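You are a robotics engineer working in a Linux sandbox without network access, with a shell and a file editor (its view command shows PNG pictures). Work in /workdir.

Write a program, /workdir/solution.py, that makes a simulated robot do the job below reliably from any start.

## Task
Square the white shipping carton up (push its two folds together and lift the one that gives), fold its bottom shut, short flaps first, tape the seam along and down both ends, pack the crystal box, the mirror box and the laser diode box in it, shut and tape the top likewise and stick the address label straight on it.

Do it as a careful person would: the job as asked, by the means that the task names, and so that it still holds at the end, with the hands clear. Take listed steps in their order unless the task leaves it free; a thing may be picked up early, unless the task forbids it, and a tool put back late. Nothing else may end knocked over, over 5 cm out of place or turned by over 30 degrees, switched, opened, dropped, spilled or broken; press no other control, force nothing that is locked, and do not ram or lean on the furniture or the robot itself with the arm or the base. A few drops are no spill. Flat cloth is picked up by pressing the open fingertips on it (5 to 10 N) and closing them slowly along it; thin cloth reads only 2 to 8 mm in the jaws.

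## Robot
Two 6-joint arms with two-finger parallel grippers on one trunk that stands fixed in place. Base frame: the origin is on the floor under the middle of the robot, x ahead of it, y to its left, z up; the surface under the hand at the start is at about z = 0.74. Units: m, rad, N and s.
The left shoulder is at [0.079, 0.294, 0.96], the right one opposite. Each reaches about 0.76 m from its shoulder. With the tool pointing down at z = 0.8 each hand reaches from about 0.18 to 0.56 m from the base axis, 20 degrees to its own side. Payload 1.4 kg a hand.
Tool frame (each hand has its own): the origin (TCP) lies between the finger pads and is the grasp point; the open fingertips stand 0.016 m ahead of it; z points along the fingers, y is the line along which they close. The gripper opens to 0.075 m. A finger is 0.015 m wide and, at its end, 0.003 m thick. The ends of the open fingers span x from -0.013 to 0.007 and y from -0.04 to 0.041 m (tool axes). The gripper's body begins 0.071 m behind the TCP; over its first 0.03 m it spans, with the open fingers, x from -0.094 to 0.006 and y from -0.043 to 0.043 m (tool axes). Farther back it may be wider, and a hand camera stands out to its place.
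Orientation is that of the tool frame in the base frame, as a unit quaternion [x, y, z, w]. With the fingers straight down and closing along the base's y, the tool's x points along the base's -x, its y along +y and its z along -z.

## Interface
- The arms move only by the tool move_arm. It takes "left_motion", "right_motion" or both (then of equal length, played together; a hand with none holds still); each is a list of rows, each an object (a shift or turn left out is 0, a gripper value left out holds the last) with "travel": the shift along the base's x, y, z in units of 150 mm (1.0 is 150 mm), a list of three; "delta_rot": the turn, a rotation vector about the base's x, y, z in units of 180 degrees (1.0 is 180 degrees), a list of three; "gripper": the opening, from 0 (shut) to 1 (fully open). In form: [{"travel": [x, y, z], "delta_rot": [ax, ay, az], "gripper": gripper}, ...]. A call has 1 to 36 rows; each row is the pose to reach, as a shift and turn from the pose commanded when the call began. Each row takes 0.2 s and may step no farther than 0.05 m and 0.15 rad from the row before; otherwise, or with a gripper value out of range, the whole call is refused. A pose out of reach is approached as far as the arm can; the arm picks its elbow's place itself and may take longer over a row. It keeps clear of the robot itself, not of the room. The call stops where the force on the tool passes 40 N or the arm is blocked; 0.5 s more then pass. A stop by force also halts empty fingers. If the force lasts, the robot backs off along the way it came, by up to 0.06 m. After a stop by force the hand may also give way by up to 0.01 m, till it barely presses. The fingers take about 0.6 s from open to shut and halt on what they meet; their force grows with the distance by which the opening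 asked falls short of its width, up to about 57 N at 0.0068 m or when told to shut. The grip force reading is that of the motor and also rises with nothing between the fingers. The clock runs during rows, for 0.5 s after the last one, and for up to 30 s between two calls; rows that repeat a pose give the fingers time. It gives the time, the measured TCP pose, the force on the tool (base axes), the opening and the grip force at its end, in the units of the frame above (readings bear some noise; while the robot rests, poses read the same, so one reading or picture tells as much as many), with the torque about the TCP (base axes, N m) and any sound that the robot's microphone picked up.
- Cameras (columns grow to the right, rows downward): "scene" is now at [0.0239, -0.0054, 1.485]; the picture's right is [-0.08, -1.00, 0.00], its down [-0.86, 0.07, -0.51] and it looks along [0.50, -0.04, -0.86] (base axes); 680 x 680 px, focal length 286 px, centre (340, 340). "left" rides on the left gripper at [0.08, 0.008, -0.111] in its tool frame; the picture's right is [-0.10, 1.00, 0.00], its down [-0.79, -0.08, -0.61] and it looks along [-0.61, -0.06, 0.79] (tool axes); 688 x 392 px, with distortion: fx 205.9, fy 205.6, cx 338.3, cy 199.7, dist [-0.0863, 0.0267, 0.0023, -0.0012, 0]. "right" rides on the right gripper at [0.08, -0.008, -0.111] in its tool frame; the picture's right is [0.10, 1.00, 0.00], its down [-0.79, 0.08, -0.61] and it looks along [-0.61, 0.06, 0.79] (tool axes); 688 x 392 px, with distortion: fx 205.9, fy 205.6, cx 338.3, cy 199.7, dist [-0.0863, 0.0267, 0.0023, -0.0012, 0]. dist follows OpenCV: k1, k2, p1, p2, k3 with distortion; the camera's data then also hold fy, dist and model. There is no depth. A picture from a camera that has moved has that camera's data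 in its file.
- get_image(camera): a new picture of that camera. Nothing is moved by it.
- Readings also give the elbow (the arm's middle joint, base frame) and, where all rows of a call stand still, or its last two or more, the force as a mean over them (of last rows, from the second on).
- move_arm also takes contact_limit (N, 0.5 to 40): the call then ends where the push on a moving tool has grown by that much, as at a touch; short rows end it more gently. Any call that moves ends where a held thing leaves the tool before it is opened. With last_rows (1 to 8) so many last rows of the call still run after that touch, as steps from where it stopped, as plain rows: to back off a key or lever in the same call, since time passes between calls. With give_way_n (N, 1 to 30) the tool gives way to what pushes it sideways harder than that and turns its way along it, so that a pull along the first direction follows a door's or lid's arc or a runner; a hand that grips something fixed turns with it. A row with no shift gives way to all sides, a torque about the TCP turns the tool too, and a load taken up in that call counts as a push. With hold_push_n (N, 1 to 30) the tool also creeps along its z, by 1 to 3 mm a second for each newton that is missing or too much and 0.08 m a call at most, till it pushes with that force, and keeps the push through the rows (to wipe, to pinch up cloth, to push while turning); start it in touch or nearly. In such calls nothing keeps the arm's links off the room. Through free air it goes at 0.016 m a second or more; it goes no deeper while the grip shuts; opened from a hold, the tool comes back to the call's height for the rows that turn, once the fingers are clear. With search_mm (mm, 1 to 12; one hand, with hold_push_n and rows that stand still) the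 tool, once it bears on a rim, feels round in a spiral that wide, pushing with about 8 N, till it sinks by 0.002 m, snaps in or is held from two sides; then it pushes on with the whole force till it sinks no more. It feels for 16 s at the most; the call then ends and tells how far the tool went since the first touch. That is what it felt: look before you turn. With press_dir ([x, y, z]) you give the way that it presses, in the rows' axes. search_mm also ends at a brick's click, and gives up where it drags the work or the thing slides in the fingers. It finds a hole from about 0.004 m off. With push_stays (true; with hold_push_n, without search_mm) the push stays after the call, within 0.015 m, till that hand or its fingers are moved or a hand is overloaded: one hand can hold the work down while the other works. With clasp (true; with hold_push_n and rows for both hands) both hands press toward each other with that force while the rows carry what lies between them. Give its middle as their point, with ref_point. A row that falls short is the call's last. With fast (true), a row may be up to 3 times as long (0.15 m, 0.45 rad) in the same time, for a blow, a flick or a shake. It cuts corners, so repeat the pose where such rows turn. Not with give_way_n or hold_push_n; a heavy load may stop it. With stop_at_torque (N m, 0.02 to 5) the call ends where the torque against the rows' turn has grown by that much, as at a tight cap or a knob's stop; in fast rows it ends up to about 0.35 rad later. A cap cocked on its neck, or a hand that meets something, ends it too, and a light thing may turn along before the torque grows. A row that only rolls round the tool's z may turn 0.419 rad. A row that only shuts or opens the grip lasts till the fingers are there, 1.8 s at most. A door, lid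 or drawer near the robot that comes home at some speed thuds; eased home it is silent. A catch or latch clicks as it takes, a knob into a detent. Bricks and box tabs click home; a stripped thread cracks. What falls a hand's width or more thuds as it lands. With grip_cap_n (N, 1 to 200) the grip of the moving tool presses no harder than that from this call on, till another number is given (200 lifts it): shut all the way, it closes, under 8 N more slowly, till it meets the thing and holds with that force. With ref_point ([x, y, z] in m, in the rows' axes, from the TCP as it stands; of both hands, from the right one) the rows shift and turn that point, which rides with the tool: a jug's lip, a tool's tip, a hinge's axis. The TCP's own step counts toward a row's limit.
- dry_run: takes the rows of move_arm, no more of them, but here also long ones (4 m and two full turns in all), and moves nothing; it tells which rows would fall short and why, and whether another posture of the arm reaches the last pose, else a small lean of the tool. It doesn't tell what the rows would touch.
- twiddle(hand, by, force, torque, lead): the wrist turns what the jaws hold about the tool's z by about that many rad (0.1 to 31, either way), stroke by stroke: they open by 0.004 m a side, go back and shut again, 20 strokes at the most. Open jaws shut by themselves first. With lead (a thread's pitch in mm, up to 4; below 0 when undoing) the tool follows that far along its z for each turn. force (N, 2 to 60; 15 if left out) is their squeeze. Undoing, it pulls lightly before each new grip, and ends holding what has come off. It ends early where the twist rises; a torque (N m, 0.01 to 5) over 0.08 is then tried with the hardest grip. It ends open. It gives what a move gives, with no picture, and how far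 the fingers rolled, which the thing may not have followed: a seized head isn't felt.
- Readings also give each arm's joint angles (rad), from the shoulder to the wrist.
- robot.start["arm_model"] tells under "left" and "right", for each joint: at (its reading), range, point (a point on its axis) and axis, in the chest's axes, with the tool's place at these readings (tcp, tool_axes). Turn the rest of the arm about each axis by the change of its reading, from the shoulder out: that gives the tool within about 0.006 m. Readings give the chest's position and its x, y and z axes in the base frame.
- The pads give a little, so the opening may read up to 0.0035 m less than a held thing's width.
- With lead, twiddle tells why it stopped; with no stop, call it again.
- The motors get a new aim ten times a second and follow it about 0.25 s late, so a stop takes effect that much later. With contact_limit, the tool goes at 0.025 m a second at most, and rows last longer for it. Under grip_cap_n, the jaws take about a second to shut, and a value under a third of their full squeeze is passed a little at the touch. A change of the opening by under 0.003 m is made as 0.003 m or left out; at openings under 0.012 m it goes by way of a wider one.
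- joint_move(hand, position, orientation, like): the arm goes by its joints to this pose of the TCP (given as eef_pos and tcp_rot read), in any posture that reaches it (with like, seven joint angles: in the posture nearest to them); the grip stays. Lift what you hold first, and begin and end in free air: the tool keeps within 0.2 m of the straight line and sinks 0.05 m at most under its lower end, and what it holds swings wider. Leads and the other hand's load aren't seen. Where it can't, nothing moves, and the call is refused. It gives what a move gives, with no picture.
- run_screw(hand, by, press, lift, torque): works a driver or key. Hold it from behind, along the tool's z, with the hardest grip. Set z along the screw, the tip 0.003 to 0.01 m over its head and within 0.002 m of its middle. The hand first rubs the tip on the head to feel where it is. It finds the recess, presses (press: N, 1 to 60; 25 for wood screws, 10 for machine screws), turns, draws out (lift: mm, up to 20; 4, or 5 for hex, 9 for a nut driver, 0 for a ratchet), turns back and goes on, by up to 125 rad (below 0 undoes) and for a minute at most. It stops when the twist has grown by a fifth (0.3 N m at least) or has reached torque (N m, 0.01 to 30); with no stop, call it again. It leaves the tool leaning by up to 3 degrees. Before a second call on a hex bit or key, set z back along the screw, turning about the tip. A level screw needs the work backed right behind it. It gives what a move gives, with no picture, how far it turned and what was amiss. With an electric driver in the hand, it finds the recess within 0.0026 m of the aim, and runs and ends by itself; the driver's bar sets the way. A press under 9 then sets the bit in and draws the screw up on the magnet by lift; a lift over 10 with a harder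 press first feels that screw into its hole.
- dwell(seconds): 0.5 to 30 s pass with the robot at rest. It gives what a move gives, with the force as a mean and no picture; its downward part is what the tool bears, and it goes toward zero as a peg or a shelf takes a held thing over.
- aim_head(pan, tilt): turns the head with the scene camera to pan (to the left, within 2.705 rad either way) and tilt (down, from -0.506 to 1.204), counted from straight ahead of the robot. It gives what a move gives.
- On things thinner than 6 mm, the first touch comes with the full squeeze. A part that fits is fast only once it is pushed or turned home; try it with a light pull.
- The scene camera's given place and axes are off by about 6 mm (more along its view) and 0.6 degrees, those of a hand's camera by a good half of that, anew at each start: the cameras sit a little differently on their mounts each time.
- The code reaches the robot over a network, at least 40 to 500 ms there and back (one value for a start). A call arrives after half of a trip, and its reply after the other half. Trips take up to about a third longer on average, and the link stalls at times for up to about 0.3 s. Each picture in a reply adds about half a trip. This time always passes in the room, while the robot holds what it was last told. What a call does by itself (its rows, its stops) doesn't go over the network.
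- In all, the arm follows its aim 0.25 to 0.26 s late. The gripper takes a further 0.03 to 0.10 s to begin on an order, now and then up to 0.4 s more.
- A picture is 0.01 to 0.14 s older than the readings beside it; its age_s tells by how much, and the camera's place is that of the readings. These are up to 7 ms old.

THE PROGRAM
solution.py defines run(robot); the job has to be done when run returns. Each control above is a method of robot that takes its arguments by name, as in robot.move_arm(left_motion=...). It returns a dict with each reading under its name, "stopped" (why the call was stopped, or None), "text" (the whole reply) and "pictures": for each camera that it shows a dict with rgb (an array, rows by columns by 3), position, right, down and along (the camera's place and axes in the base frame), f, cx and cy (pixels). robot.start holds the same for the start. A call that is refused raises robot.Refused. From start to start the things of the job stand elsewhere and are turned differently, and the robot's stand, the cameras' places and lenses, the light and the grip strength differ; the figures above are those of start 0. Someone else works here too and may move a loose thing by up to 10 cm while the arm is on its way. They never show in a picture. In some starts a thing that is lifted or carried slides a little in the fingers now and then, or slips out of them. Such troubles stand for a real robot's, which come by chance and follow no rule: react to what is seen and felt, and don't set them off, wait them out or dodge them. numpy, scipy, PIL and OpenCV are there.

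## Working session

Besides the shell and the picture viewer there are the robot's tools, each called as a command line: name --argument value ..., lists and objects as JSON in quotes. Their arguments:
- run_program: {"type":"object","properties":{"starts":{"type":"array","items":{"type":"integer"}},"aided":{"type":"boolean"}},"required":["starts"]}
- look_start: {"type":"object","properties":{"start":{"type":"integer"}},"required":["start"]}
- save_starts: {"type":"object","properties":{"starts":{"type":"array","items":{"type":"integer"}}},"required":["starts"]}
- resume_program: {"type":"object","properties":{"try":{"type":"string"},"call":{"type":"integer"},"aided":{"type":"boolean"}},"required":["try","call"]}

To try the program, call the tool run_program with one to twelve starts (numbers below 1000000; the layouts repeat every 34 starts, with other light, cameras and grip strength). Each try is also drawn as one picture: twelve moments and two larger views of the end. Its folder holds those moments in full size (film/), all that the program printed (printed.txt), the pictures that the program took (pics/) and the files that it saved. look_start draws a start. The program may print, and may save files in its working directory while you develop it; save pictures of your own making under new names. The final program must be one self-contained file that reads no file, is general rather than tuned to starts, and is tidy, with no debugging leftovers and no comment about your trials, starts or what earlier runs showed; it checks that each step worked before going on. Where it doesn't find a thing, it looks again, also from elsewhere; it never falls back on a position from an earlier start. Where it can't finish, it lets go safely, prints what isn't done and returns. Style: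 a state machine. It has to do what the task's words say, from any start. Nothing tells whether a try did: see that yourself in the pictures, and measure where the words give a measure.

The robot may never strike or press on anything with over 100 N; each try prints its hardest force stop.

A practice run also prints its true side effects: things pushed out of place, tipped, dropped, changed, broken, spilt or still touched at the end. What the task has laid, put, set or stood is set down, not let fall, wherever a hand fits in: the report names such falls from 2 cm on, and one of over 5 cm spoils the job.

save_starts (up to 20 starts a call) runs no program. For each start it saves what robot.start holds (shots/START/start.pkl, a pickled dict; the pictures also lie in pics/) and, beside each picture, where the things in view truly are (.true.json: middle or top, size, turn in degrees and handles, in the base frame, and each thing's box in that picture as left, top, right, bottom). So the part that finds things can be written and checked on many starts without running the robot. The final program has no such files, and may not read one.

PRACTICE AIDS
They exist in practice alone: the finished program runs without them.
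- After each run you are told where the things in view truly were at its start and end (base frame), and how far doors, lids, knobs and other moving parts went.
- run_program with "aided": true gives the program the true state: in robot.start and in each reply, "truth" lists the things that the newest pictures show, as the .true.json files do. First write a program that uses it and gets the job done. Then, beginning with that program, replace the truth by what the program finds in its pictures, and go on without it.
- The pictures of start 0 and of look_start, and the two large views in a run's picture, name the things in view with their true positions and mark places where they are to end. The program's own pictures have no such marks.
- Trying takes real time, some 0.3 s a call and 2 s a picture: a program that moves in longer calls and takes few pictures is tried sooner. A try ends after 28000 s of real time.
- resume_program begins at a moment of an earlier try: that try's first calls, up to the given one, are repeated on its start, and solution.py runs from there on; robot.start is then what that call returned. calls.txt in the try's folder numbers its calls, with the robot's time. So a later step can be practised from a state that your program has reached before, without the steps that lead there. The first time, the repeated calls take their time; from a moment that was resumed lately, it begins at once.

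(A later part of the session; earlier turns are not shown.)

```bash
cd /workdir; ls; ls src dev; sed -n 150,260p src/40_things.py
```

```text
__pycache__
dev
log.txt
pics
runs
shots
solution.py
src
start0
tab.py
dev:
aid.py
b.sh
build.py
cal1.py
cal2.py
cam.py
cm.py
core.py
dr.sh
dv.py
e1.py
e10.py
e11.py
e12.py
e13.py
e14.py
e15.py
e16.py
e17.py
e18.py
e19.py
e2.py
e20.py
e21.py
e3.py
e4.py
e5.py
e6.py
e7.py
e8.py
e9.py
ed.py
ends.py
fb.py
fc.py
fc2.py
feed.sh
ff.sh
final_1.py
final_2.py
final_3.py
final_4.py
flip.py
fmt.py
fp.py
fp2.py
gs.py
gun.py
harness.py
hc.py
hc10.py
hc2.py
hc3.py
hc4.py
hc5.py
hc6.py
hc7.py
hc8.py
hc9.py
held.py
held2.py
k.py
k1.py
keep.py
kl.py
lay.py
lg.sh
lib.py
mk.sh
mkr.sh
mock.py
mock_extra.py
pf.py
pk.py
post.py
proof.py
pv.py
r1.py
roll.sh
s1.py
s2.py
scan.sh
sf.sh
shear.py
sheet.py
spots.py
src_166
src_final3
src_final4
sum.sh
t.py
tables.pkl
tables.py
tile.py
tp.py
unused.py
vt.py
wall.py
x1.py
zl.py

src:
00_base.py
10_kin.py
20_arms.py
30_view.py
40_things.py
50_hands.py
60_job.py
62_setup.py
64_tape.py
69_machine.py
        grey = sample(view.rgb, view.px(frame(strip)))[:, 1].reshape(17, -1).mean(1)
        slit.append(np.median(grey) - grey.min())
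    guess = [*frame.p[:2], wrap(frame.yaw + (0 if slit[0] > slit[1] else 180))]
    return Frame(*fit([(view, FLAT, lambda v: Frame(*v))], guess, [.03, .03, 15], (3, 2.5))[0])


def find_tube(view, near, bottom_shut):
    """The carton lying on a long wall: the middle of that wall, and the angle to which the end walls are raised."""
    def place(v):
        return lambda points: Frame(*v[:3])(points + points[:, 2:] * [0, -cos(v[3]), sin(v[3]) - 1])

    def fitted(opening):
        sheared = Part(place([0, 0, 0, opening])(parts[0].corners) - TABLE * Z, 'white', 'wood')
        start, _ = view.locate([sheared], near, .15, range(-36, 37, 6), .01, 4.)
        return fit([(view, parts, place)], [*start.pose, opening], [.03, .03, 15, 20], (9, 6, 4, 2.5))

    parts = lying_parts(bottom_shut)
    values, share = max(map(fitted, (90,) if bottom_shut else (90, 68, 46, 24)), key=lambda found: found[1])
    top = sample(view.rgb, view.px(place(values)(spread((-.1, .035), .085, 2 * WIDE))))[:, 1]
    even = np.percentile(top, 10) > .82 * np.percentile(top, 90)
    return (Frame(*values[:3]), values[3]) if share > .3 and even and not is_flat(view, near) else None


def is_flat(view, near):
    return view.locate(FLAT, near, .2, range(-36, 37, 6), .012, 4.)[1] > .55


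def find_carton(view, near, rim, flaps, loose):
    """The middle of the standing carton, and the angle between its walls, which may vary as long as it is loose."""
    def place(v):
        return lambda points: Frame(*v[:3])(points + points[:, :1] * [sin(v[3]) - 1, -cos(v[3]), 0] * loose)

    parts = standing_parts(rim, flaps)
    start, _ = view.locate(parts, near, .13, range(-42, 43, 6), .008, 3.)
    values, share = max((fit([(view, parts, place)], [*start.pose, a], [.03, .03, 15, 20], (8, 6, 4, 2.5))
                         for a in ((60, 75, 90) if loose else (90,))), key=lambda fitted: fitted[1])
    return (Frame(*values[:3]), values[3]) if share > .3 else None


def find_box(view, name, gun):
    """A box that stands upright, or else one that has fallen on its side or end."""
    colour, (length, width, height) = BOXES[name]
    places = [Frame(*point[:2], 0) for area, point in view.patches(colour, TABLE + .7 * height, 2e-4, ['left'])
              if area < 2 * length * width and np.linalg.norm(gun.local(point) * [.45, 1, 0] - [.025, .01, 0]) > .06][:5]
    for size in ((length, width, height), (length, height, width), (width, height, length)):
        found = [view.locate(box_parts(colour, size), place, .03, range(0, 180, 10), .004, 1.5) for place in places]
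        frame, share = max(found, key=lambda f: f[1], default=(None, 0))
        if share > .45:
            return Box(frame, colour, size)
    return None


def shows_inside(view, carton, name):
    """Whether a box's colour shows through the opening of the upright carton."""
    return view.share(BOXES[name][0], carton(spread(WIDE - .008, LONG - .011, (.02, .035), 28))) > .004


def find_gun(view, best):
    """The tape gun, where it shows better than in the best sighting so far; else that one.

    A sighting holds the handle's middle with x toward the head, the parts that show, and the share of their outline.
    """
    for parts in (GUN, OVERTURNED_GUN, *map(gun_on_edge, (22, 35, -52))):
        for _, point in view.patches('red', TABLE + parts[0].corners[:, 2].mean() + .012, .0012)[:3]:
            frame, share = view.locate(parts, Frame(*point[:2], 0), .05, range(0, 360, 8), .007, 2.)
            if share > best[2]:
                best = frame, parts, share
        if best[2] > PLAIN_SIGHT:
            break
    return best


def find_label(view):
    """The label on its feeder, with x from its free end into the feeder."""
    found = [view.locate(FEEDER, Frame(*point[:2], 0), .03, range(0, 360, 8), .005, 2.)
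             for area, point in view.patches('white', TABLE + LABEL_HEIGHT, .002) if area < .015][:5]
    frame, share = max(found, key=lambda f: f[1], default=(None, 0))
    return frame if share > .45 else None


def refine(view, parts, frame):
    """The frame of a thing expected at about this one, or None if it isn't there. Glare may wash its colour out."""
    within = max(.025, .4 * np.ptp(parts[0].corners[:, 0]))
    for shown in (parts, [Part(part.corners, 'not wood', 'any') for part in parts]):
        pose, share = fit([(view, shown, lambda v: Frame(*v))], frame.pose, [.015, .015, 8], (14, 8, 4, 2.5))
        if share > .35 and Frame(*pose).off(frame) < .025:
            return Frame(*pose)
    found, share = view.locate(parts, frame, within, range(-12, 13, 4), .005)
    return found if share > .5 and found.off(frame) < within else None


def refit_held(view, parts, tool, held):
    """The place and axes, in the tool's frame, of a thing that may have slid between the pads; None if it is gone."""
    def pose(v):
        return turn(v[3:]) @ held[0] + v[:3], turn(v[3:]) @ held[1]

    def place(v):
        p, R = pose(v)
        return lambda points: tool[0] + (p + points @ R.T) @ tool[1].T

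    values, share = max((fit([(view, parts, place)], [0, 0, 0, 0, pivot, 0], [.01, .002, .008, .02, .15, .02], (16, 10, 6, 4, 2.5))
                         for pivot in (-.15, 0, .15)), key=lambda fitted: fitted[1])
    return pose(values) if share > .25 else None


def bare_table(view):
    """The pixels that show the bare table top."""
    shades = np.log(cv2.GaussianBlur(view.rgb, (0, 0), 1.2) + 8)
    even = np.linalg.norm(cv2.morphologyEx(shades, cv2.MORPH_GRADIENT, np.ones((3, 3))), axis=2) < .15
    _, labels = cv2.connectedComponents((even & (view.colours['bare'] > .4)).astype(np.uint8), connectivity=4)
    u, v = view.px(spread((.25, .7), (-.5, .3), TABLE)).round().astype(int).T
```

```bash
cd /workdir; cat src/30_view.py; grep -n "look_for_gun" -r src
```

```text
# ---------------------------------------------------------------- seeing


def ramp(value, low, high):
    return np.clip((value - low) / (high - low), 0, 1)


def sample(image, uv):
    flat = np.asarray(uv, np.float32).reshape(-1, np.shape(uv)[-2], 2)
    out = cv2.remap(image, flat[..., 0], flat[..., 1], cv2.INTER_LINEAR, borderMode=cv2.BORDER_CONSTANT)
    return out.reshape(np.shape(uv)[:-1] + image.shape[2:])


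def block(x, y, z):
    """The corners of a box with the given ranges; a single number is a half width."""
    x, y = ((-v, v) if np.isscalar(v) else v for v in (x, y))
    return np.array([[a, b, c] for a in x for b in y for c in z], float)


def spread(x, y, z, count=6):
    """Points spread evenly through a block."""
    corners = block(x, y, np.ravel(z))
    return corners.min(0) + np.ptp(corners, axis=0) * np.array(list(np.ndindex(count, count, count))) / (count - 1)


def disc(x, y, radius, heights):
    return np.array([[x + radius * cos(a), y + radius * sin(a), z] for a in range(0, 360, 20) for z in heights])


class Part:
    """A convex part of a thing, told by the colours inside and outside its outline.

    Where the outline runs inside the hull of `hidden`, something may cover it, and it isn't used.
    """

    def __init__(self, corners, inside, outside, hidden=None):
        self.corners, self.inside, self.outside, self.hidden = corners, inside, outside, hidden


def camera_pose(shot, mount):
    """The place and axes of a camera that is shifted and turned by mount from where it is said to be."""
    R = Rotation.from_matrix(np.column_stack([shot[k] for k in ('right', 'down', 'along')])).as_matrix()
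    return np.array(shot['position']) + R @ mount[:3], R @ turn(mount[3:])


class View:
    """A picture with its camera."""

    def __init__(self, shot, p, R):
        self.shot, self.rgb, self.p, self.R = shot, np.asarray(shot['rgb'], np.float32), p, R
        self.focal = np.array([shot['f'], shot.get('fy', shot['f'])], float)
        self.centre = np.array([shot['cx'], shot['cy']], float) - .5
        self.dist = np.array(shot.get('dist', np.zeros(5)), float)
        self.colours = {}

    def as_from(self, p, R):
        """Moves points so that they show in this view as they would from another place and axes."""
        return lambda points: self.p + (points - p) @ R @ self.R.T

    def px(self, points):
        c = (np.asarray(points) - self.p) @ self.R
        xy = c[..., :2] / np.maximum(c[..., 2:], 1e-3)
        if self.dist.any():
            k1, k2, p1, p2, k3 = self.dist
            x, y = xy[..., 0], xy[..., 1]
            r2 = x * x + y * y
            k = 1 + r2 * (k1 + r2 * (k2 + r2 * k3))
            xy = np.stack([x * k + 2 * p1 * x * y + p2 * (r2 + 2 * x * x), y * k + p1 * (r2 + 2 * y * y) + 2 * p2 * x * y], -1)
        return xy * self.focal + self.centre

    def ground(self, uv, z):
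        """The points at height z that are seen at these pixels."""
        K = np.array([[self.focal[0], 0, self.centre[0]], [0, self.focal[1], self.centre[1]], [0, 0, 1]])
        xy = cv2.undistortPoints(np.asarray(uv, float).reshape(-1, 1, 2), K, self.dist).reshape(-1, 2)
        rays = np.column_stack([xy, np.ones(len(xy))]) @ self.R.T
        return self.p + rays * ((z - self.p[2]) / rays[:, 2:])

    def sort_colours(self, white, wood):
        """Makes a map from 0 to 1 for each colour that matters, given how the card and the table look."""
        r, g, b = np.moveaxis((self.rgb + 4) / (white + 4), 2, 0)
        wr, wg, wb = (wood + 4) / (white + 4)
        pale = np.log(b / r / (wb / wr)) / np.log(wr / wb)
        tint = np.log(g / r) - (1 - np.clip(pale, -1, 1)) * np.log(wg / wr)
        neutral = ramp(pale, .35, .65) * ramp(pale, 1.6, 1.35) * ramp(abs(tint), .25, .15)
        self.colours = {
            'white': neutral * ramp(g, .42, .54),
            'grey': neutral,
            'dark': ramp(pale, .4, .65) * ramp(np.maximum(np.maximum(r, g), b), .5, .38) * ramp(abs(tint), .35, .2),
            'wood': ramp(pale, .6, .35) * ramp(abs(tint), .3, .2) * ramp(r / wr, .3, .45),
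            'bare': ramp(abs(pale), .3, .2) * ramp(abs(tint), .12, .07) * ramp(r / wr, .55, .68),
            'tape': ramp(pale, .2, -.15) * ramp(g / r, .35, .45) * ramp(r, .25, .35),
            'brown': ramp(pale, .55, .3),
            'red': ramp(g / r, .56, .42) * ramp(b / g, .5, .7) * ramp(r, .15, .25),
            'green': ramp(g / np.maximum(r, b), 1.15, 1.4),
            'blue': ramp(b / np.maximum(r, g), 1.2, 1.5) * ramp(b, .2, .3),
            'any': np.ones_like(r)}
        self.colours = {k: v.astype(np.float32) for k, v in self.colours.items()}
        return self

    def map(self, colour):
        return 1 - self.colours[colour[4:]] if colour.startswith('not ') else self.colours[colour]

    def share(self, colour, points):
        """How much of the points, given in the base frame, shows this colour."""
        return float(sample(self.map(colour), self.px(points)).mean())

    def outline(self, part, place, spacing=4.):
        """Points on the part's outline, in its own frame, and the outward directions in the picture."""
        if ((place(part.corners) - self.p) @ self.R[:, 2]).min() < .01:
            return np.zeros((0, 3)), np.zeros((0, 2))
        uv = self.px(place(part.corners))
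        hull = cv2.convexHull(uv.astype(np.float32), returnPoints=False)[:, 0]
        ends = np.roll(hull, -1)
        along = np.concatenate([[0], np.cumsum(np.linalg.norm(uv[ends] - uv[hull], axis=1))])
        stations = np.linspace(0, along[-1], int(np.clip(along[-1] / spacing, 24, 140)), endpoint=False) + .3
        edge = np.searchsorted(along, stations) - 1
        t = ((stations - along[edge]) / np.diff(along)[edge])[:, None]
        a, b = part.corners[hull[edge]], part.corners[ends[edge]]
        points = a + t * (b - a)
        here = self.px(place(points))
        normals = (self.px(place(points + .01 * (b - a))) - here)[:, ::-1] * [1, -1]
        normals /= np.linalg.norm(normals, axis=1)[:, None]
        normals *= np.sign(((here - uv.mean(0)) * normals).sum(1))[:, None]
        free = ((here > 0) & (here < self.rgb.shape[1::-1])).all(1)
        if part.hidden is not None:
            cover = cv2.convexHull(self.px(place(part.hidden)).astype(np.float32))
            free &= [cv2.pointPolygonTest(cover, tuple(map(float, q)), False) < 0 for q in here + 1.5 * normals]
        return points[free], normals[free]

    def edges(self, part, uv, normals, reach):
        """For each outline point, the part's edge within reach along the normal, and whether there is one."""
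        steps = np.arange(-reach - 2.5, reach + 2.51, .5)
        lines = uv[:, None] + steps[None, :, None] * normals[:, None]
        across = normals[:, None, ::-1] * [1, -1]
        rgb = sum(sample(self.rgb, lines + k * across) for k in (-1, 0, 1)) / 3
        strength = np.linalg.norm(rgb[:, 7:-3] - rgb[:, 3:-7], axis=2)
        if self.colours:
            inside, outside = sample(self.map(part.inside), lines), sample(self.map(part.outside), lines)
            fitting = np.maximum(inside[:, :-10], inside[:, 2:-8]) * np.maximum(outside[:, 10:], outside[:, 8:-2])
        else:
            fitting = np.ones_like(strength)
        steps, best = steps[5:-5], (strength * fitting).argmax(1)
        peak = np.take_along_axis(strength, best[:, None], 1)
        weight = np.maximum(strength - .6 * peak, 0) * (abs(steps - steps[best][:, None]) < 1.6)
        offset = (weight * steps).sum(1) / (weight.sum(1) + 1e-9)
        found = (peak[:, 0] > 12) & (fitting[np.arange(len(best)), best] > .4) & (abs(offset) < reach - .4)
        return uv + offset[:, None] * normals, found

    def locate(self, parts, near, radius, turns, step=.008, gap=3.):
        """Finds a thing that stands within radius of a place, turned by one of the angles from it.

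        Gives its frame and the share of its outline that was found.
        """
        grid = np.arange(-radius, radius + 1e-9, step)
        shifts = np.array([[x, y, 0] for x in grid for y in grid if np.hypot(x, y) <= radius + step])
        soft = {k: cv2.blur(self.map(k), (3, 3)) for part in parts for k in (part.inside, part.outside)}
        candidates = []
        for angle in turns:
            frame, score = Frame(*near.p[:2], near.yaw + angle), np.zeros(len(shifts))
            for part in parts:
                points, normals = self.outline(part, frame, 9.)
                if len(points):
                    uv = self.px(frame(points) + shifts[:, None])
                    inside = sample(soft[part.inside], uv - gap * normals)
                    score += (inside * sample(soft[part.outside], uv + gap * normals)).sum(1)
            candidates.append((score.max(), frame.pose + shifts[score.argmax()]))
        candidates.sort(key=lambda c: -c[0])
        pose, share = max((fit([(self, parts, lambda v: Frame(*v))], guess, [.03, .03, 15]) for _, guess in candidates[:3]),
                          key=lambda fitted: fitted[1])
        return Frame(*pose), share

    def patches(self, colour, z, least_area, hands=HANDS):
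        """The middles, at height z, of the patches of a colour that lie within range of the hands, largest first."""
        _, _, stats, middles = cv2.connectedComponentsWithStats((self.colours[colour] > .5).astype(np.uint8))
        found = []
        for size, middle in zip(stats[1:, cv2.CC_STAT_AREA], middles[1:]):
            point = self.ground(middle, z)[0]
            area = size * ((point - self.p) @ self.R[:, 2]) ** 2 / self.focal.prod()
            if area > least_area and min(np.linalg.norm((point - shoulder(h))[:2]) for h in hands) < .75:
                found.append((area, point))
        return sorted(found, key=lambda patch: -patch[0])


def fit(cases, guess, spread, reaches=(6, 4, 2.5)):
    """Refines the numbers for which, in each case (view, parts, place), place(numbers) lays the parts on their edges.

    Gives the numbers and the share of the outlines that was found.
    """
    values, spread, share = np.array(guess, float), np.array(spread, float), 0.
    for reach in reaches:
        seen, total = [], 0
        for view, parts, place in cases:
            marked, placed = [np.zeros((0, 7))], place(values)
            for part in parts:
                points, normals = view.outline(part, placed)
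                if len(points):
                    marks, found = view.edges(part, view.px(placed(points)), normals, reach)
                    marked.append(np.column_stack([points, normals, marks])[found])
                total += len(points)
            seen.append(np.concatenate(marked))
        if sum(map(len, seen)) < 6:
            return values, 0.

        def misses(v):
            return np.concatenate([((view.px(place(v)(s[:, :3])) - s[:, 5:]) * s[:, 3:5]).sum(1)
                                   for (view, _, place), s in zip(cases, seen)])

        def costs(v):
            miss = misses(v) * 6 / reach
            return np.append(np.sign(miss) * np.sqrt(np.log1p(miss ** 2)), (v - guess) / spread)

        values = least_squares(costs, values, x_scale=spread, max_nfev=20).x
        share = np.sum(abs(misses(values)) < 1.2) / total
    return values, share
src/62_setup.py:159:    def look_for_gun(self):
src/62_setup.py:173:            self.gun, parts = self.look_for_gun()
```

```bash
cd /workdir; cat src/62_setup.py; cat /tmp/o.py; cat dev/gs.py; cat dev/fp.py
```

```text
def clasp(middle, hand, roll, off, force):
    """The pads' ends on an end wall, steep enough to grip, as the carton is rolled about its middle."""
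    R, s = middle.R @ rot(Y, roll), SIDE[hand]
    slant, spin, corner = {'left': (50, 0, -.008), 'right': (67, 180, .007)}[hand]
    way = at(middle.p + R @ [-.04, s * (LONG + off), .004], R @ rot(Y, -slant) @ ori(-90 * s, 72, spin), .05, [corner, 0, .016])
    return pushing(hand, way, -s * force * R[:, 1])


def stands_at(thing, place, within):
    return thing.off(place) < within and abs(wrap(thing.yaw - place.yaw)) < within * 300


def box_grasps(box, pitch, alongs):
    """Grasps across a box, each with its way up: at these distances behind its middle, and tipped by about pitch."""
    length, width, height = box.size
    leans = sorted(product(range(-2, 3), repeat=2), key=lambda lean: np.hypot(lean[0], 1.5 * lean[1]))
    alongs = np.clip(alongs, .015 - length / 2, length / 2 - .015)
    turns = [box.R @ rot(Z, angle) for angle in range(0, 360, 90 if length == width else 180)]
    grasps = [at(box(0, 0, height - BOX_DEPTH) - along * R[:, 0], R @ rot(X, 7 * side) @ ori(0, pitch + 9 * ahead))
              for (side, ahead), along, R in product(leans, alongs, turns)]
    return [[grasp, raised(grasp, .06)] for grasp in grasps]


def in_carton(carton, x, y, z, pitch, slant):
    """The left fingertips in the open carton, with the hand lengthwise in it."""
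    return at(carton(x, y, z), carton.R @ rot(Y, -slant) @ ori(-90, pitch))


class Job(Handling):
    """The states of the job. Each looks, acts, checks its work and names the state that comes next.

    Setting up:  survey, make_room, clear_gun, slide_flat, square_up, stand_up
    The bottom:  fold_short_flaps, fold_long_flaps, tape, turn_carton, tape
    Packing:     tip_over, stand_up, pack (once for each box)
    The top:     fold_short_flaps, fold_long_flaps, tape, turn_carton, tape
    Finishing:   return_gun, stick_label
    """

    def __init__(self, robot):
        super().__init__(robot)
        self.spot = Frame(.41, -.105, 0)
        self.carton = self.gun = self.gun_home = self.gun_place = self.held = self.label = self.table_end = None
        self.boxes, self.end, self.strips, self.opening = {}, 'bottom', 0, 90.

    # ------------------------------------------------------------ getting ready

    def survey(self):
        self.robot.aim_head(pan=-.2, tilt=1.1)
        self.home()
        self.eyes.true_scene()
        flat = self.search('flat carton', find_flat, 'right')
        self.gun_home = self.find_gun()
        self.label = self.search('address label', find_label, 'left')
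        self.boxes, self.table_end = {name: self.find_box(name) for name in BOXES}, table_end(self.eyes.look())
        things = [(FLAT[0], flat), (GUN[1], self.gun), (FEEDER[0], self.label)]
        things += [(box.parts[0], box) for box in self.boxes.values()]
        for hand in HANDS:
            self.eyes.true_hand(hand, LOOKOUTS[hand], [Part(f(part.corners), part.inside, part.outside) for part, f in things])
            self.home(hand)
        if self.search('flat carton', find_flat, 'right').off(flat) > .004:
            raise Failed('the carton was moved while the hands were trued on it')
        self.spot = self.short_of_feeder(self.spot, (FLAT_HALF[0] + .012, .06))
        return self.make_room

    def find_box(self, name):
        return self.search(name, lambda view: find_box(view, name, self.gun), 'left')

    def around(self, name, box, carton):
        """The solids that the hand has to keep clear of at a box."""
        solids = [(self.label, FEEDER_SHAPE)] + [(b, b.corners) for other, b in self.boxes.items() if other != name]
        solids += [(carton, standing_parts(RIM['top'], 'up')[0].corners)] if carton else []
        return solids + ([(self.table_end, ROOM_WALL)] if self.table_end.local(box.p)[0] < 0 else [])

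    def box_grasp(self, name, pitch, alongs):
        """The easiest of a box's grasps. Where none is within reach, drags the box nearer."""
        box = self.boxes[name] = self.find_box(name)
        paths, solids = box_grasps(box, pitch, alongs), self.around(name, box, self.carton)
        if max(self.arms.margin('left', path) for path in paths) > -.25:
            return self.arms.easiest('left', paths, solids)[0]
        free, inward = free_table(self.eyes.look(), [box(box.corners)]), unit((shoulder('left') - box.p) * [1, 1, 0])
        shifts = [far * rot(Z, angle) @ inward for far in (.08, .05, .03) for angle in (0, 25, -25, 50, -50)]
        shift = max(shifts, key=lambda s: min(free(box(box.corners) + np.linspace([s / 2], [s], 3)).min(), .006))
        top = box(0, 0, box.size[2])
        self.stroke('left', np.linspace(top, top + shift, 5), 3, solids)
        raise Failed(f'the {name} had to be dragged within reach')

    def packing_ease(self, name, box, carton):
        """How easily a box that stands so can be taken the way it is packed."""
        along, _, (_, _, pitch, _) = PACKING[name]
        solids = self.around(name, box, carton)
        return max(self.arms.ease('left', path, solids) for path in box_grasps(box, pitch, [along]))

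    def take_box(self, name, grasp):
        return self.take('left', name, self.boxes[name].parts, self.boxes[name], grasp, BOXES[name][1][1], BOX_SQUEEZE)

    def in_the_way(self, points):
        """Which of the points lie where the carton or the left hand will be."""
        x, y, _ = self.spot.local(points).T
        return y < np.select([x < .02, x < .15], [.225, .172], .1)

    def short_of_feeder(self, frame, half, sweep=0.):
        """The frame, drawn toward the robot till a rectangle of these half sizes clears the feeder as it turns."""
        feeder = np.concatenate([self.label(np.linspace(part.corners, part.corners[:, None], 12).reshape(-1, 3)) for part in FEEDER])
        for back in np.arange(0, .1, .002):
            places = [Frame(frame.p[0] - back, frame.p[1], frame.yaw + angle, frame.p[2]) for angle in np.linspace(0, sweep, 19)]
            if not any((abs(place.local(feeder)[:, :2]) < half).all(1).any() for place in places):
                return places[0]
        return frame

    def make_room(self):
        """Sets aside, one by one, the boxes that stand where the carton will be worked on."""
        name = next((n for n, box in self.boxes.items() if self.in_the_way(box(box.corners)).any()), None)
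        if name is None:
            return self.clear_gun
        if not self.set_aside(name):
            raise Failed(f'there is no free place for the {name}')
        return self.make_room

    def free_place(self, name, grasp, least_ease):
        """The best free place for a box so grasped, from which it is at least so easy to pack; or None."""
        box, (colour, (_, width, _)) = self.boxes[name], BOXES[name]
        free, askew = free_table(self.eyes.look(), [box(box.corners)]), box.yaw - heading(grasp[1][:, 1]) + 90
        outline = np.r_[box.corners, box.local(grasp[0] + np.outer([-1, 1], grasp[1][:, 1]) * (width / 2 + .012))]

        def worth(place):
            stretch = abs(np.linalg.norm((place.p - shoulder('left'))[:2]) - .33)
            return min(free(place(outline)).min(), .04) - .05 * stretch - max(stretch - .1, 0) / 2

        def ease(place):
            packing = self.packing_ease(name, Box(place, colour, box.size), self.carton or self.stand('packing'))
            return min(packing, self.arms.ease('left', [moved(grasp, box, place)]))

        points = self.spot(np.array([[x, y, 0] for x in np.arange(-.17, .26, .01) for y in np.arange(.13, .52, .01)]))
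        places = [Frame(*p[:2], askew + heading(p - shoulder('left')) + angle)
                  for p in points[free(points) > .03] for angle in (0, -25, 25)]
        places = sorted((f for f in places if free(f(outline)).min() > .008
                         and not self.in_the_way(f(box.corners) - [.008, .008, 0]).any()), key=worth, reverse=True)
        eases = {place: ease(place) for place in places[::1 + len(places) // 60]}
        return max((f for f in eases if eases[f] > least_ease), key=lambda f: worth(f) + .02 * eases[f], default=None)

    def set_aside(self, name, least_ease=-np.inf):
        """Moves a box to a free place, if there is one, and tells whether it did."""
        grasp, width = self.box_grasp(name, 8, (0, .03, -.03)), BOXES[name][1][1]
        target = self.free_place(name, grasp, least_ease)
        if target is None:
            return False
        box, grasp = self.take_box(name, grasp)
        low_way = [(point + .07 * Z, grasp[1]) for point in np.linspace(box.p, target.p, 6)]
        lift = .055 if clearance(low_way, [(self.label, FEEDER_SHAPE)]) > .03 else .095
        down = moved(grasp, box, target)
        self.arms.move(.025, left=[raised(grasp, lift)])
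        self.arms.move(.025, by_joints=True, left=[raised(down, lift)])
        self.arms.move(.012, hold=1, left=[raised(down, -.002)])
        self.let_go('left', width)
        self.home('left')
        self.boxes[name] = self.find_box(name)
        return True

    def look_for_gun(self):
        """The gun's frame and the parts that it shows. One that only seems to have fallen is viewed from all sides."""
        gun, parts, share = None, None, .45
        for view in self.views('right'):
            gun, parts, share = find_gun(view, (gun, parts, share))
            if parts is GUN or share > PLAIN_SIGHT:
                break
        if gun is None:
            raise Failed('the tape gun is not to be seen')
        return gun, parts

    def find_gun(self):
        """Finds the tape gun, and lays it on its plate if it has fallen otherwise."""
        for _ in range(4):
            self.gun, parts = self.look_for_gun()
            if parts is GUN:
                return self.gun
            if parts is OVERTURNED_GUN:
                self.turn_gun_over()
            else:
                self.topple_gun(parts)
        raise Failed('the tape gun stays on its wrong side')

    def drag_gun(self, parts):
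        """Presses the fingertips on the gun's head and draws that to the gun's place, or out from the robot's side."""
        head = np.append(parts[1].corners[:, :2].mean(0), parts[1].corners[:, 2].max())
        end = self.gun(head) - .06 * Y if self.gun.p[0] < BESIDE else self.gun_place(head * Z)
        self.stroke('right', np.linspace(self.gun(head), end, 5), 5, self.solids())

    def solids(self, flaps=.05):
        return [(self.carton, block(WIDE, LONG, (0, RIM[self.end] + flaps)))] if self.carton else []

    def gun_places(self, angles, *movable):
        """Places for the gun beside the carton, each with how well its roll, handle and nose are on bare table."""
        free = free_table(self.eyes.look(), [self.gun(GUN_SHAPE), self.gun(GUN_SHAPE * [1, -1, 1]), *movable])
        places = [Frame(*self.spot(x, y)[:2], self.spot.yaw + angle) for angle in angles
                  for y in (-.36, -.35, -.37, -.34, -.33, -.32) for x in (-.01, .01, -.03, .03, .05, -.05)]
        return [(f, np.minimum(free(f([[.13, .029, 0], [0, 0, 0], [.25, 0, 0]])) / [.065, .03, .04], 1.)) for f in places]

    def gun_path(self, parts, paths):
        """The easiest of these paths with the gun, each from a grasp on. Where none will do, drags the gun nearer."""
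        def possible(path):
            return self.arms.margin('right', path) > -.02 and clearance(path[:2], self.solids()) > 0

        if self.gun_place and not any(map(possible, paths)):
            self.drag_gun(parts)
            raise Failed('the tape gun had to be dragged within reach')
        return self.arms.easiest('right', paths, self.solids())

    def topple_gun(self, parts):
        """Tips the gun that stands on its roll over with a rising push, onto its plate if the table has room there."""
        gun, roll = self.gun, parts[1].corners.mean(0) * X
        free = free_table(self.eyes.look(), [gun(block((-.07, .25), .03, (0, .17)))])

        def room(side):
            landing = gun(roll + .1 * side)
            return min(free(landing)[0], .66 - np.linalg.norm((landing - shoulder('right'))[:2]), .02)

        side = max((-Y, Y), key=room)
        arc = [gun(roll + y * side + z * Z) for y, z in ((-.08, .076), (-.035, .076), (.01, .108), (.05, .124))]
        self.stroke('right', arc, 0, self.solids())

    def turn_gun_over(self):
        """Lifts the fallen gun's handle in a light grip till the gun hangs from it, and lays it on its other side."""
        arms, gun = self.arms, self.gun
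        places = sorted(self.gun_places((-110, -130, -90, -150, -70, -170)), key=lambda place: -place[1].min())
        grasps = [(gun(-.02, 0, .027), ori(gun.yaw + angle, pitch)) for pitch in (0, 15, -15, 28, -28) for angle in (0, 180)]
        grasp = self.gun_path(OVERTURNED_GUN, [[g, raised(g, .08)] for g in grasps])[0]
        facing = -np.sign(grasp[1][:, 1] @ gun.R[:, 1])
        laying = ((35, .1, 20), (20, .06, 35), (20, .022, 35), (40, .022, 30), (60, .025, 25), (75, .027, 20), (90, .028, 15))
        paths = [[(f(.25 - .27 * sin(a), 0, z + .27 * cos(a)), ori(f.yaw + 90 * (1 - facing), facing * pitch)) for a, z, pitch in laying]
                 for f, room in places if room.min() > .9 * places[0][1].min()]
        path = arms.easiest('right', paths)
        _, grasp = self.take('right', 'tape gun', OVERTURNED_GUN, gun, grasp, HANDLE_WIDTH, 7)
        arms.move(.015, right=[raised(grasp, .08)])
        arms.move(.015, .08, by_joints=True, hold=2, right=path[:1])
        self.way_back['right'] = path[3:]
        arms.move(.012, .06, hold=1, right=path[1:])
        self.let_go('right', HANDLE_WIDTH)
        self.home('right')

    def gun_way(self, target):
        """The places over which the gun gets to a target. Beside the robot it is turned where its nose has room."""
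        far = (self.gun.p[0] < BESIDE) != (target.p[0] < BESIDE)
        return [Frame(0, -.54, end.yaw) for end in (self.gun, target) if far] + [target]

    def take_gun(self, target, backward=False):
        """Grips the gun's handle so that it can be laid at the target; backward, the camera is toward its head."""
        gun = self.find_gun()
        holds = [(0, 180, -28), (0, 180, -20)] if backward else product((0, 8, -8), (0, 180), (15, 8, 0, -8, 24, -14))
        grasps = [(gun(HANDLE_GRASP), gun.R @ rot(X, tilt) @ ori(angle, pitch)) for tilt, angle, pitch in holds]
        grasp = self.gun_path(GUN, [[g, raised(g, .08)] + [moved(g, gun, f) for f in self.gun_way(target)] for g in grasps])[0]
        self.gun, grasp = self.take('right', 'tape gun', GUN, gun, grasp, HANDLE_WIDTH, 200)
        R = grasp[1].T @ self.gun.R
        self.held = -R @ HANDLE_GRASP, R
        return grasp

    def lay_gun(self, target):
        """Carries the gun to another place on the table."""
        arms, grasp = self.arms, self.take_gun(target)
        arms.move(.015, right=[self.bearing_gun(raised(grasp, .045))])
        for place in self.gun_way(target):
< truncated lines 261-376 >
...inches(rim, self.opening, -.005, .06, 0.))
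        arms.move(.006, .04, hold=2, **pinches(target, opening, -.005, .06, 0.))
        arms.move(hold=3, squeeze=200, **pinches(target, opening, -.005, .06, .05))
        arms.move(.02, **pinches(target, opening, -.008, .12, .05))

    def shove_carton(self, rim, target):
        """Slides the shut carton along between both hands."""
        def clasps(frame, *steps):
            return {h: [clasp(frame.raised(z), h, *step) for z, *step in steps] for h in HANDS}

        self.arms.move(by_joints=True, **clasps(rim, (.03, 20, .03, 0)))
        self.arms.move(.015, **clasps(rim, (-.03, 0, .018, 0), (-.03, 0, .005, 0)))
        for frame in (rim, target):
            self.arms.move(.006, .04, hold=1, **clasps(frame, (-.03, 0, 0, 7)))
        self.arms.move(.012, **clasps(target, (-.03, 0, .018, 0), (.03, 20, .03, 0)))

    def square_up(self):
        """Pushes the folds together and lifts the right one, which gives; then swings one finger over the top."""
        arms, (tube, start) = self.arms, self.find_tube(or_flat=True)

        def stop(z, force=0., tilt=34):
            way = at(tube(-.015, LONG - .004, z), tube.R @ rot(X, -tilt) @ ori(0, 30), 0.)
            return pushing('left', way, tube.R @ [0, -force, -1])

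        def lift(opening, inward, above, x=-.035, tilt=0, swing=-90):
            R = tube.R @ rot(Z, swing) @ rot(X, tilt) @ ori(0, np.interp(opening, (20, 60), (12, 0)))
            return at(on_fold(tube, opening, x, inward, above), R, OPEN, [.007, -OPEN / 2, .016])

        tube = Frame(*tube(0, .012)[:2], tube.yaw)
        arms.move(by_joints=True, left=[stop(.1)], right=[lift(start, -.03, .12)])
        arms.move(.018, left=[stop(.015)], right=[lift(start, -.027, .015)])
        arms.move(.006, hold=1, left=[stop(-.004)], right=[lift(start, -.027, -.003 - start * .0003)])
        if arms.miss('right') > .018:
            raise Failed('something is in the way beside the fold')
        floor = arms.pose('left')[0][2] - stop(0)[0][2] + .001
        for most, rise, tilt in ((17, 12, 34), (17, 12, 46), (19, 20, 50)):
            arms.move(.006, left=[stop(floor, 0, tilt)], right=[lift(start, .018, -.002 - start * .0003)])
            for force, opening in () if start else ((6, rise), (most, rise), (7, rise + 6)):
                arms.move(.01, hold=1, left=[stop(floor, .85 * force, tilt)], right=[pushing('right', lift(opening, 0, -.003), force * tube.R[:, 1])])
            arms.move(.008, left=[stop(floor, 2)], right=[lift(max(start, 35), .018, -.009), lift(max(start, 50), .015, -.012)])
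            if (arms.goal['right'][0] - arms.pose('right')[0]) @ tube.R[:, 1] < .035:
                break
        else:
            arms.move(.01, left=[stop(floor)], right=[lift(start, .01, 0), lift(start, -.02, 0)])
            raise Failed('the fold did not give')
        arms.move(.008, left=[stop(floor, 1)], right=[lift(a, .015, -.002 - a * .0002) for a in (70, 85)])
        arms.move(.015, .1, right=[lift(85, .015, -.016, -.015, 27)] + [lift(87, .015, -.016, -.015, 27, a) for a in (-60, -30, 0)])
        self.press_top(tube, 88, .07)
        arms.shift(.02, left=[[0, .015, .035], [-.02, .1, .15]])
        self.overfold(tube, .07)
        return self.check_square

    def press_top(self, tube, opening, inward):
        self.arms.move(.005, hold=1, right=[pushing('right', on_top(tube, opening, inward), tube.R @ [0, 2, -8], LEFT_TIP)])

    def overfold(self, tube, inward):
        """Drags the tube's top past square, since it springs back."""
        arms = self.arms
        arms.move(.008, hold=5, right=[pushing('right', on_top(tube, a, inward), tube.R @ [0, 3, -8], LEFT_TIP) for a in (100, 110, 120, 130, 136)])
        arms.rest(8)
        arms.move(.01, right=[raised(on_top(tube, a, inward), z) for a, z in ((130, .004), (120, .008), (110, .012), (102, .03))])
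        arms.shift(right=[tube.R @ [-.03, -.1, .04]])
        self.home()

    def check_square(self):
        if is_flat(self.eyes.look(), self.spot):
            return self.slide_flat
        tube, opening = self.find_tube()
        if not 55 < opening < 88:
            return self.square_up if opening < 70 else self.stand_up
        self.arms.move(by_joints=True, right=[raised(on_top(tube, opening, .05), .06, OPEN)])
        self.arms.move(.015, right=[raised(on_top(tube, opening, .05), .005)])
        self.press_top(tube, opening, .05)
        self.overfold(tube, .05)
        return self.check_square

    def stand_up(self):
        """Pinches the upper long flap on the near side and draws the lying carton up onto its far end."""
        arms, (tube, opening) = self.arms, self.find_tube()
        rim, place = RIM[self.end], self.stand('bottom' if self.end == 'bottom' else 'packing')
        hinge = tube(-WALL, -.15 * cos(opening), 2 * WIDE - .002)
        pivot = Frame(*tube(tube.local(place.p) * X)[:2], tube.yaw)
        approach = ([-.11, -.06, .11], [-.105, 0, .03], [-.06, 0, .005], [-.045, 0, .026])
        lifts = [(pivot, -.06, max(.055, .2 - rim), 40), (pivot, -.02, .115, 15), (pivot, .045, .088, 14), (place, .066, .06, 12), (place, .066, .12, 22)]

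        def path(lean):
            return ([(hinge + tube.R @ shift, ori(tube.yaw, 60, -90) @ rot(Y, lean), .06) for shift in approach]
                    + [(frame(x, 0, rim + z), ori(frame.yaw, pitch, -90) @ rot(Y, lean)) for frame, x, z, pitch in lifts])

        ways = arms.easiest('right', [path(lean) for lean in (-20, -30, -10)])
        arms.move(by_joints=True, right=ways[:1])
        arms.move(.02, right=ways[1:3])
        arms.move(.008, hold=3, squeeze=200, right=[(*ways[3][:2], 0.)])
        arms.move(.015, .06, right=ways[4:6])
        arms.move(.01, .06, right=ways[6:7])
        arms.move(.006, .06, right=ways[7:8])
        arms.fingers('right', .04)
        arms.move(.02, right=ways[8:])
        self.home('right')
        self.carton = place
        return self.check_standing

    def check_standing(self):
        view = self.eyes.look()
        if self.end == 'bottom' and is_flat(view, self.spot):
            return self.slide_flat
        if find_tube(view, self.spot, self.end == 'top'):
            return self.check_square if self.end == 'bottom' else self.stand_up
        return self.fold_short_flaps if self.end == 'bottom' else self.pack

    def bend(self, **paths):
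        self.arms.move(.008, hold=2, **paths)
        if self.arms.miss(*paths) > .03:
            raise Failed('a flap does not go down')

    def fold_short_flaps(self):
        """Bends each short flap past level, since it springs back, while the other hand props the carton."""
        arms, rim = self.arms, self.carton_at(self.end, 'up')
        strokes = ((6, 1.8), (14, 3.8), (28, 4.4), (45, 4.4), (62, 4.4), (80, 4.4), (97, 4.4))
        for hand, other in OTHER.items():
            arms.move(by_joints=True, **{hand: [backed(poke(rim, hand, 0, .012), .04, .044)], other: [prop(rim, other, .05)]})
            arms.move(.015, **{hand: [poke(rim, hand, 0, .004)], other: [prop(rim, other, .002)]})
            for angle, force in strokes:
                paths = {hand: [poke(rim, hand, angle, 0, force)], other: [prop(rim, other, 0, force * max(cos(angle + 6), 0))]}
                arms.move(.006, .06, hold=2 * (angle == 97), **paths)
            if arms.miss(hand) > .015 or arms.push(hand, TIP)[2] > -1.8:
                raise Failed('a short flap does not go down')
            away = [raised(poke(rim, hand, 85), .01), raised(poke(rim, hand, 55), .045), poke(rim, hand, 20, .06)]
            arms.move(.015, **{hand: away, other: [prop(rim, other, off) for off in (.002, .01, .05)]})
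        self.home()
        return self.fold_long_flaps

    def spread_flaps(self):
        """Bends the long flaps outward a little, so that their edges are clear of the short ones."""
        rim = self.carton_at(self.end, 'up', .018)

        def inside(angle, off, height=0., force=0.):
            return {h: [pushing(h, over(rim, h, on_flap(-s * X, angle, .055, off) + height * Z, 35, lean=12), -s * force * rim.R[:, 0])]
                    for h, s in SIDE.items()}

        self.arms.move(by_joints=True, **inside(0, -.025, .07))
        self.arms.move(.015, **inside(0, -.025))
        self.arms.move(.008, hold=2, **inside(-18, -.004, force=3))
        self.arms.move(.012, **inside(0, -.025))
        self.arms.move(.02, **inside(0, -.025, .07))
        self.home()
        return self.fold_short_flaps

    def fold_long_flaps(self):
        """The right hand holds the short flaps down while the far long one is bent in, then that one for the near."""
        arms, rim = self.arms, self.carton_at(self.end, 'long ones up', .03)

        def keel(y, z):
            return at(rim(-.03, y, z), rim.R @ ori(96, 47, 180), 0., [-.0535, 0, -.0275])

        def pinch(side, angle, grip=0., y=.088, off=0.):
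            point = on_flap(side * X, angle, .056, off) + y * Y
            return over(rim, 'left', point, 65 if side > 0 else 86, grip, side * angle)

        def take(side):
            arms.move(left=[pinch(side, 0, .05, .15)])
            arms.track(left=[pinch(side, 0, .05, .12), pinch(side, 0, .05)], again=1)
            arms.fingers('left', 0., 20)
            arms.track(left=[pinch(side, a) for a in (12, 24, 36, 48)])

        def tip(hand, angle, off=0.):
            return on_long_flap(rim, hand, angle, .035 * SIDE[hand], off)

        via = [(rim(-.02, -.14, .12), rim.R @ ori(70, 40), 0.), (rim(-.03, -.09, .125), rim.R @ ori(80, 47, 90))]
        arms.move(by_joints=True, left=[over(rim, 'left', (0, .11, .09), 35)], right=via[:1])
        arms.move(right=[via[1], keel(-.05, .1)])
        arms.track(left=[over(rim, 'left', (0, .07, z), 35) for z in (.04, .01, -.01)],
                   right=[keel(-.03, z) for z in (.08, .06, .04, .02)])
        arms.track(right=[keel(-.02, .005), keel(0, .003), keel(0, -.003)])
        arms.move(left=[over(rim, 'left', (0, .1, .05), 35), over(rim, 'left', (0, .15, .06), 50)])
        rim = self.follow_carton('long ones up')
        take(1)
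        arms.move(.008, left=[pushing('left', pinch(1, 54), -2.5 * Z)])
        arms.shift(.02, right=[rim.R @ [-.005, -.025, .045], rim.R @ [.005, -.06, .105]])
        arms.move(right=via[::-1] + [tip('right', 55, .04)])
        self.bend(left=[pushing('left', pinch(1, a), -3 * Z) for a in (66, 76)])
        arms.move(.01, right=[tip('right', 76, .008), pushing('right', tip('right', 76), -4.5 * Z)])
        arms.move(hold=3, left=[pinch(1, 74, .028, off=.007)])
        arms.move(.012, left=[pinch(1, 74, .028, .14, .008)])
        self.bend(right=[pushing('right', tip('right', a), -force * Z) for a, force in ((84, 6), (90, 9))])
        arms.move(left=[pinch(1, 35, .05, .16)])
        take(-1)
        arms.track(left=[pinch(-1, a) for a in (60, 72, 72, 56, 40)])
        arms.fingers('left', .04)
        arms.move(.015, left=[pinch(-1, 38, .04, .14)])
        arms.move(left=[over(rim, 'left', (-.05, .14, .08), 55), tip('left', 30, .015)])
        self.bend(left=[pushing('left', tip('left', a), rim.R @ flap_force(-X, a) * min(a / 40 - .8, 1)) for a in (45, 60, 75, 93)])
        arms.move(.02, **{h: [tip(h, 72), tip(h, 42, .015), over(rim, h, (-.02 * s, .13 * s, .085), 45, lean=15)] for h, s in SIDE.items()})
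        self.home()
        return self.tape

import sys; sys.path.insert(0,'/workdir/dev')
from fp import *
from gs import shares
J=Job(R()); J.robot.pic='runs/187_start243/pics/003_scene.png'; J.eyes.true_scene()
def hv(p):
    d=json.load(open(p[:-3]+'json')); d['rgb']=cv2.imread(p)[...,::-1]; return View(d,*camera_pose(d,np.zeros(6)))
H=[hv(p) for p in sorted(glob.glob('runs/187_start243/pics/0*_right.png'))[1:6]]; sh=learn_shades(H)
for n in (437,439):
    J.robot.pic=f'runs/187_start243/pics/{n}_scene.png'; print(n,shares(J.eyes.look()))
v=hv('runs/187_start243/pics/440_right.png').sort_colours(*sh); print(shares(v)); print(v.patches('red',.78,.0012))
cv2.imwrite('/tmp/t.png',np.hstack([cv2.imread('runs/187_start243/pics/440_right.png'),np.repeat((v.colours['red']*255).astype(np.uint8)[...,None],3,2)]))
import sys; sys.path.insert(0,'/workdir/dev')
from fp import *
def shares(view):
    o=[]
    for parts in (GUN, OVERTURNED_GUN, *map(gun_on_edge, (22, 35, -52))):
        L=[view.locate(parts, Frame(*point[:2], 0), .05, range(0, 360, 8), .007, 2.) for _, point in view.patches('red', TABLE + parts[0].corners[:, 2].mean() + .012, .0012)[:3]]
        f,s=max(L,key=lambda x:x[1],default=(None,0)); o.append(f"{s:.2f}"+(f"({f.p[0]:.2f},{f.p[1]:.2f},{f.yaw:.0f})" if s>.4 else ''))
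    return ' '.join(o)
if __name__=='__main__':
  for memo,run,nums in (('zz158_start203','179_start203',(854,856,858,867,1051,1062)),('175_start238','178_start238',(277,282,283,289,298)),('175_start237','174_start237',(3,4,5,7,12,16,17,18,19,20))):
    J=job(pickle.load(open(f'runs/{memo}/memo.pkl','rb'))[-1])
    for n in nums:
        J.robot.pic=f'runs/{run}/pics/{n:03d}_scene.png'
        try: print(run,n,shares(J.eyes.look()),flush=True)
        except FileNotFoundError: pass
"""offline: what make_room would choose, old against new"""
import sys,pickle,json,glob,cv2,time,re; sys.path.insert(0,'/workdir'); sys.path.insert(0,'/workdir/dev')
import numpy as np, solution as S
from solution import *
class R:
    start=pickle.load(open('/workdir/shots/5000/start.pkl','rb')); pic=None
    def dry_run(s,**k): return {}
    def get_image(s,camera):
        d=json.load(open(s.pic[:-3]+'json')); d['rgb']=cv2.imread(s.pic)[...,::-1]; return {'pictures':{'scene':d}}
def job(m):
    J=Job(R()); un=lambda v: Frame(*v[1:]) if isinstance(v,tuple) and isinstance(v[0],str) else {n:Box(Frame(*b[1:4]),*(b[4:] or BOXES[n])) if n in BOXES else b for n,b in v.items()} if isinstance(v,dict) else v
    vars(J).update({k:un(v) for k,v in m['job'].items()}); vars(J.arms).update(m['arms']); vars(J.eyes).update(m['eyes']); return J
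if __name__=='__main__':
  for d in sorted(sum([glob.glob('runs/'+a+'*') for a in sys.argv[1:]],[])):
    try: M=pickle.load(open(d+'/memo.pkl','rb'))
    except Exception: continue
    MR=[m for m in M if m['state']=='make_room']; pics=sorted(glob.glob(d+'/pics/*scene.png'))
    if not MR: continue
    out=''
    for m,m1 in zip(MR,MR[1:]):
        J=job(m); J.robot.pic=next(p for p in pics if int(re.findall(r'/(\d+)_',p)[-1])>m['call']); J.find_box=lambda n:J.boxes[n]
        name=next((n for n,b in J.boxes.items() if J.in_the_way(b(b.corners)).any()),None)
        if not name: continue
        t=time.time(); g=J.box_grasp(name,8,(0,.03,-.03)); f=J.free_place(name,g,-np.inf); t=time.time()-t
        old=job(m1).boxes[name]; e=lambda b:round(J.packing_ease(name,Box(b,'red',old.size),J.stand('packing')),1)
        out+=f" {name[:3]} {old.p[:2].round(2)} {e(old)} -> {f and f.p[:2].round(2)} {f and e(f)} {t:.0f}s;"
    J=job(MR[-1]); print(d[5:],out,[round(J.packing_ease(n,b,J.stand('packing')),1) for n,b in J.boxes.items()])
```

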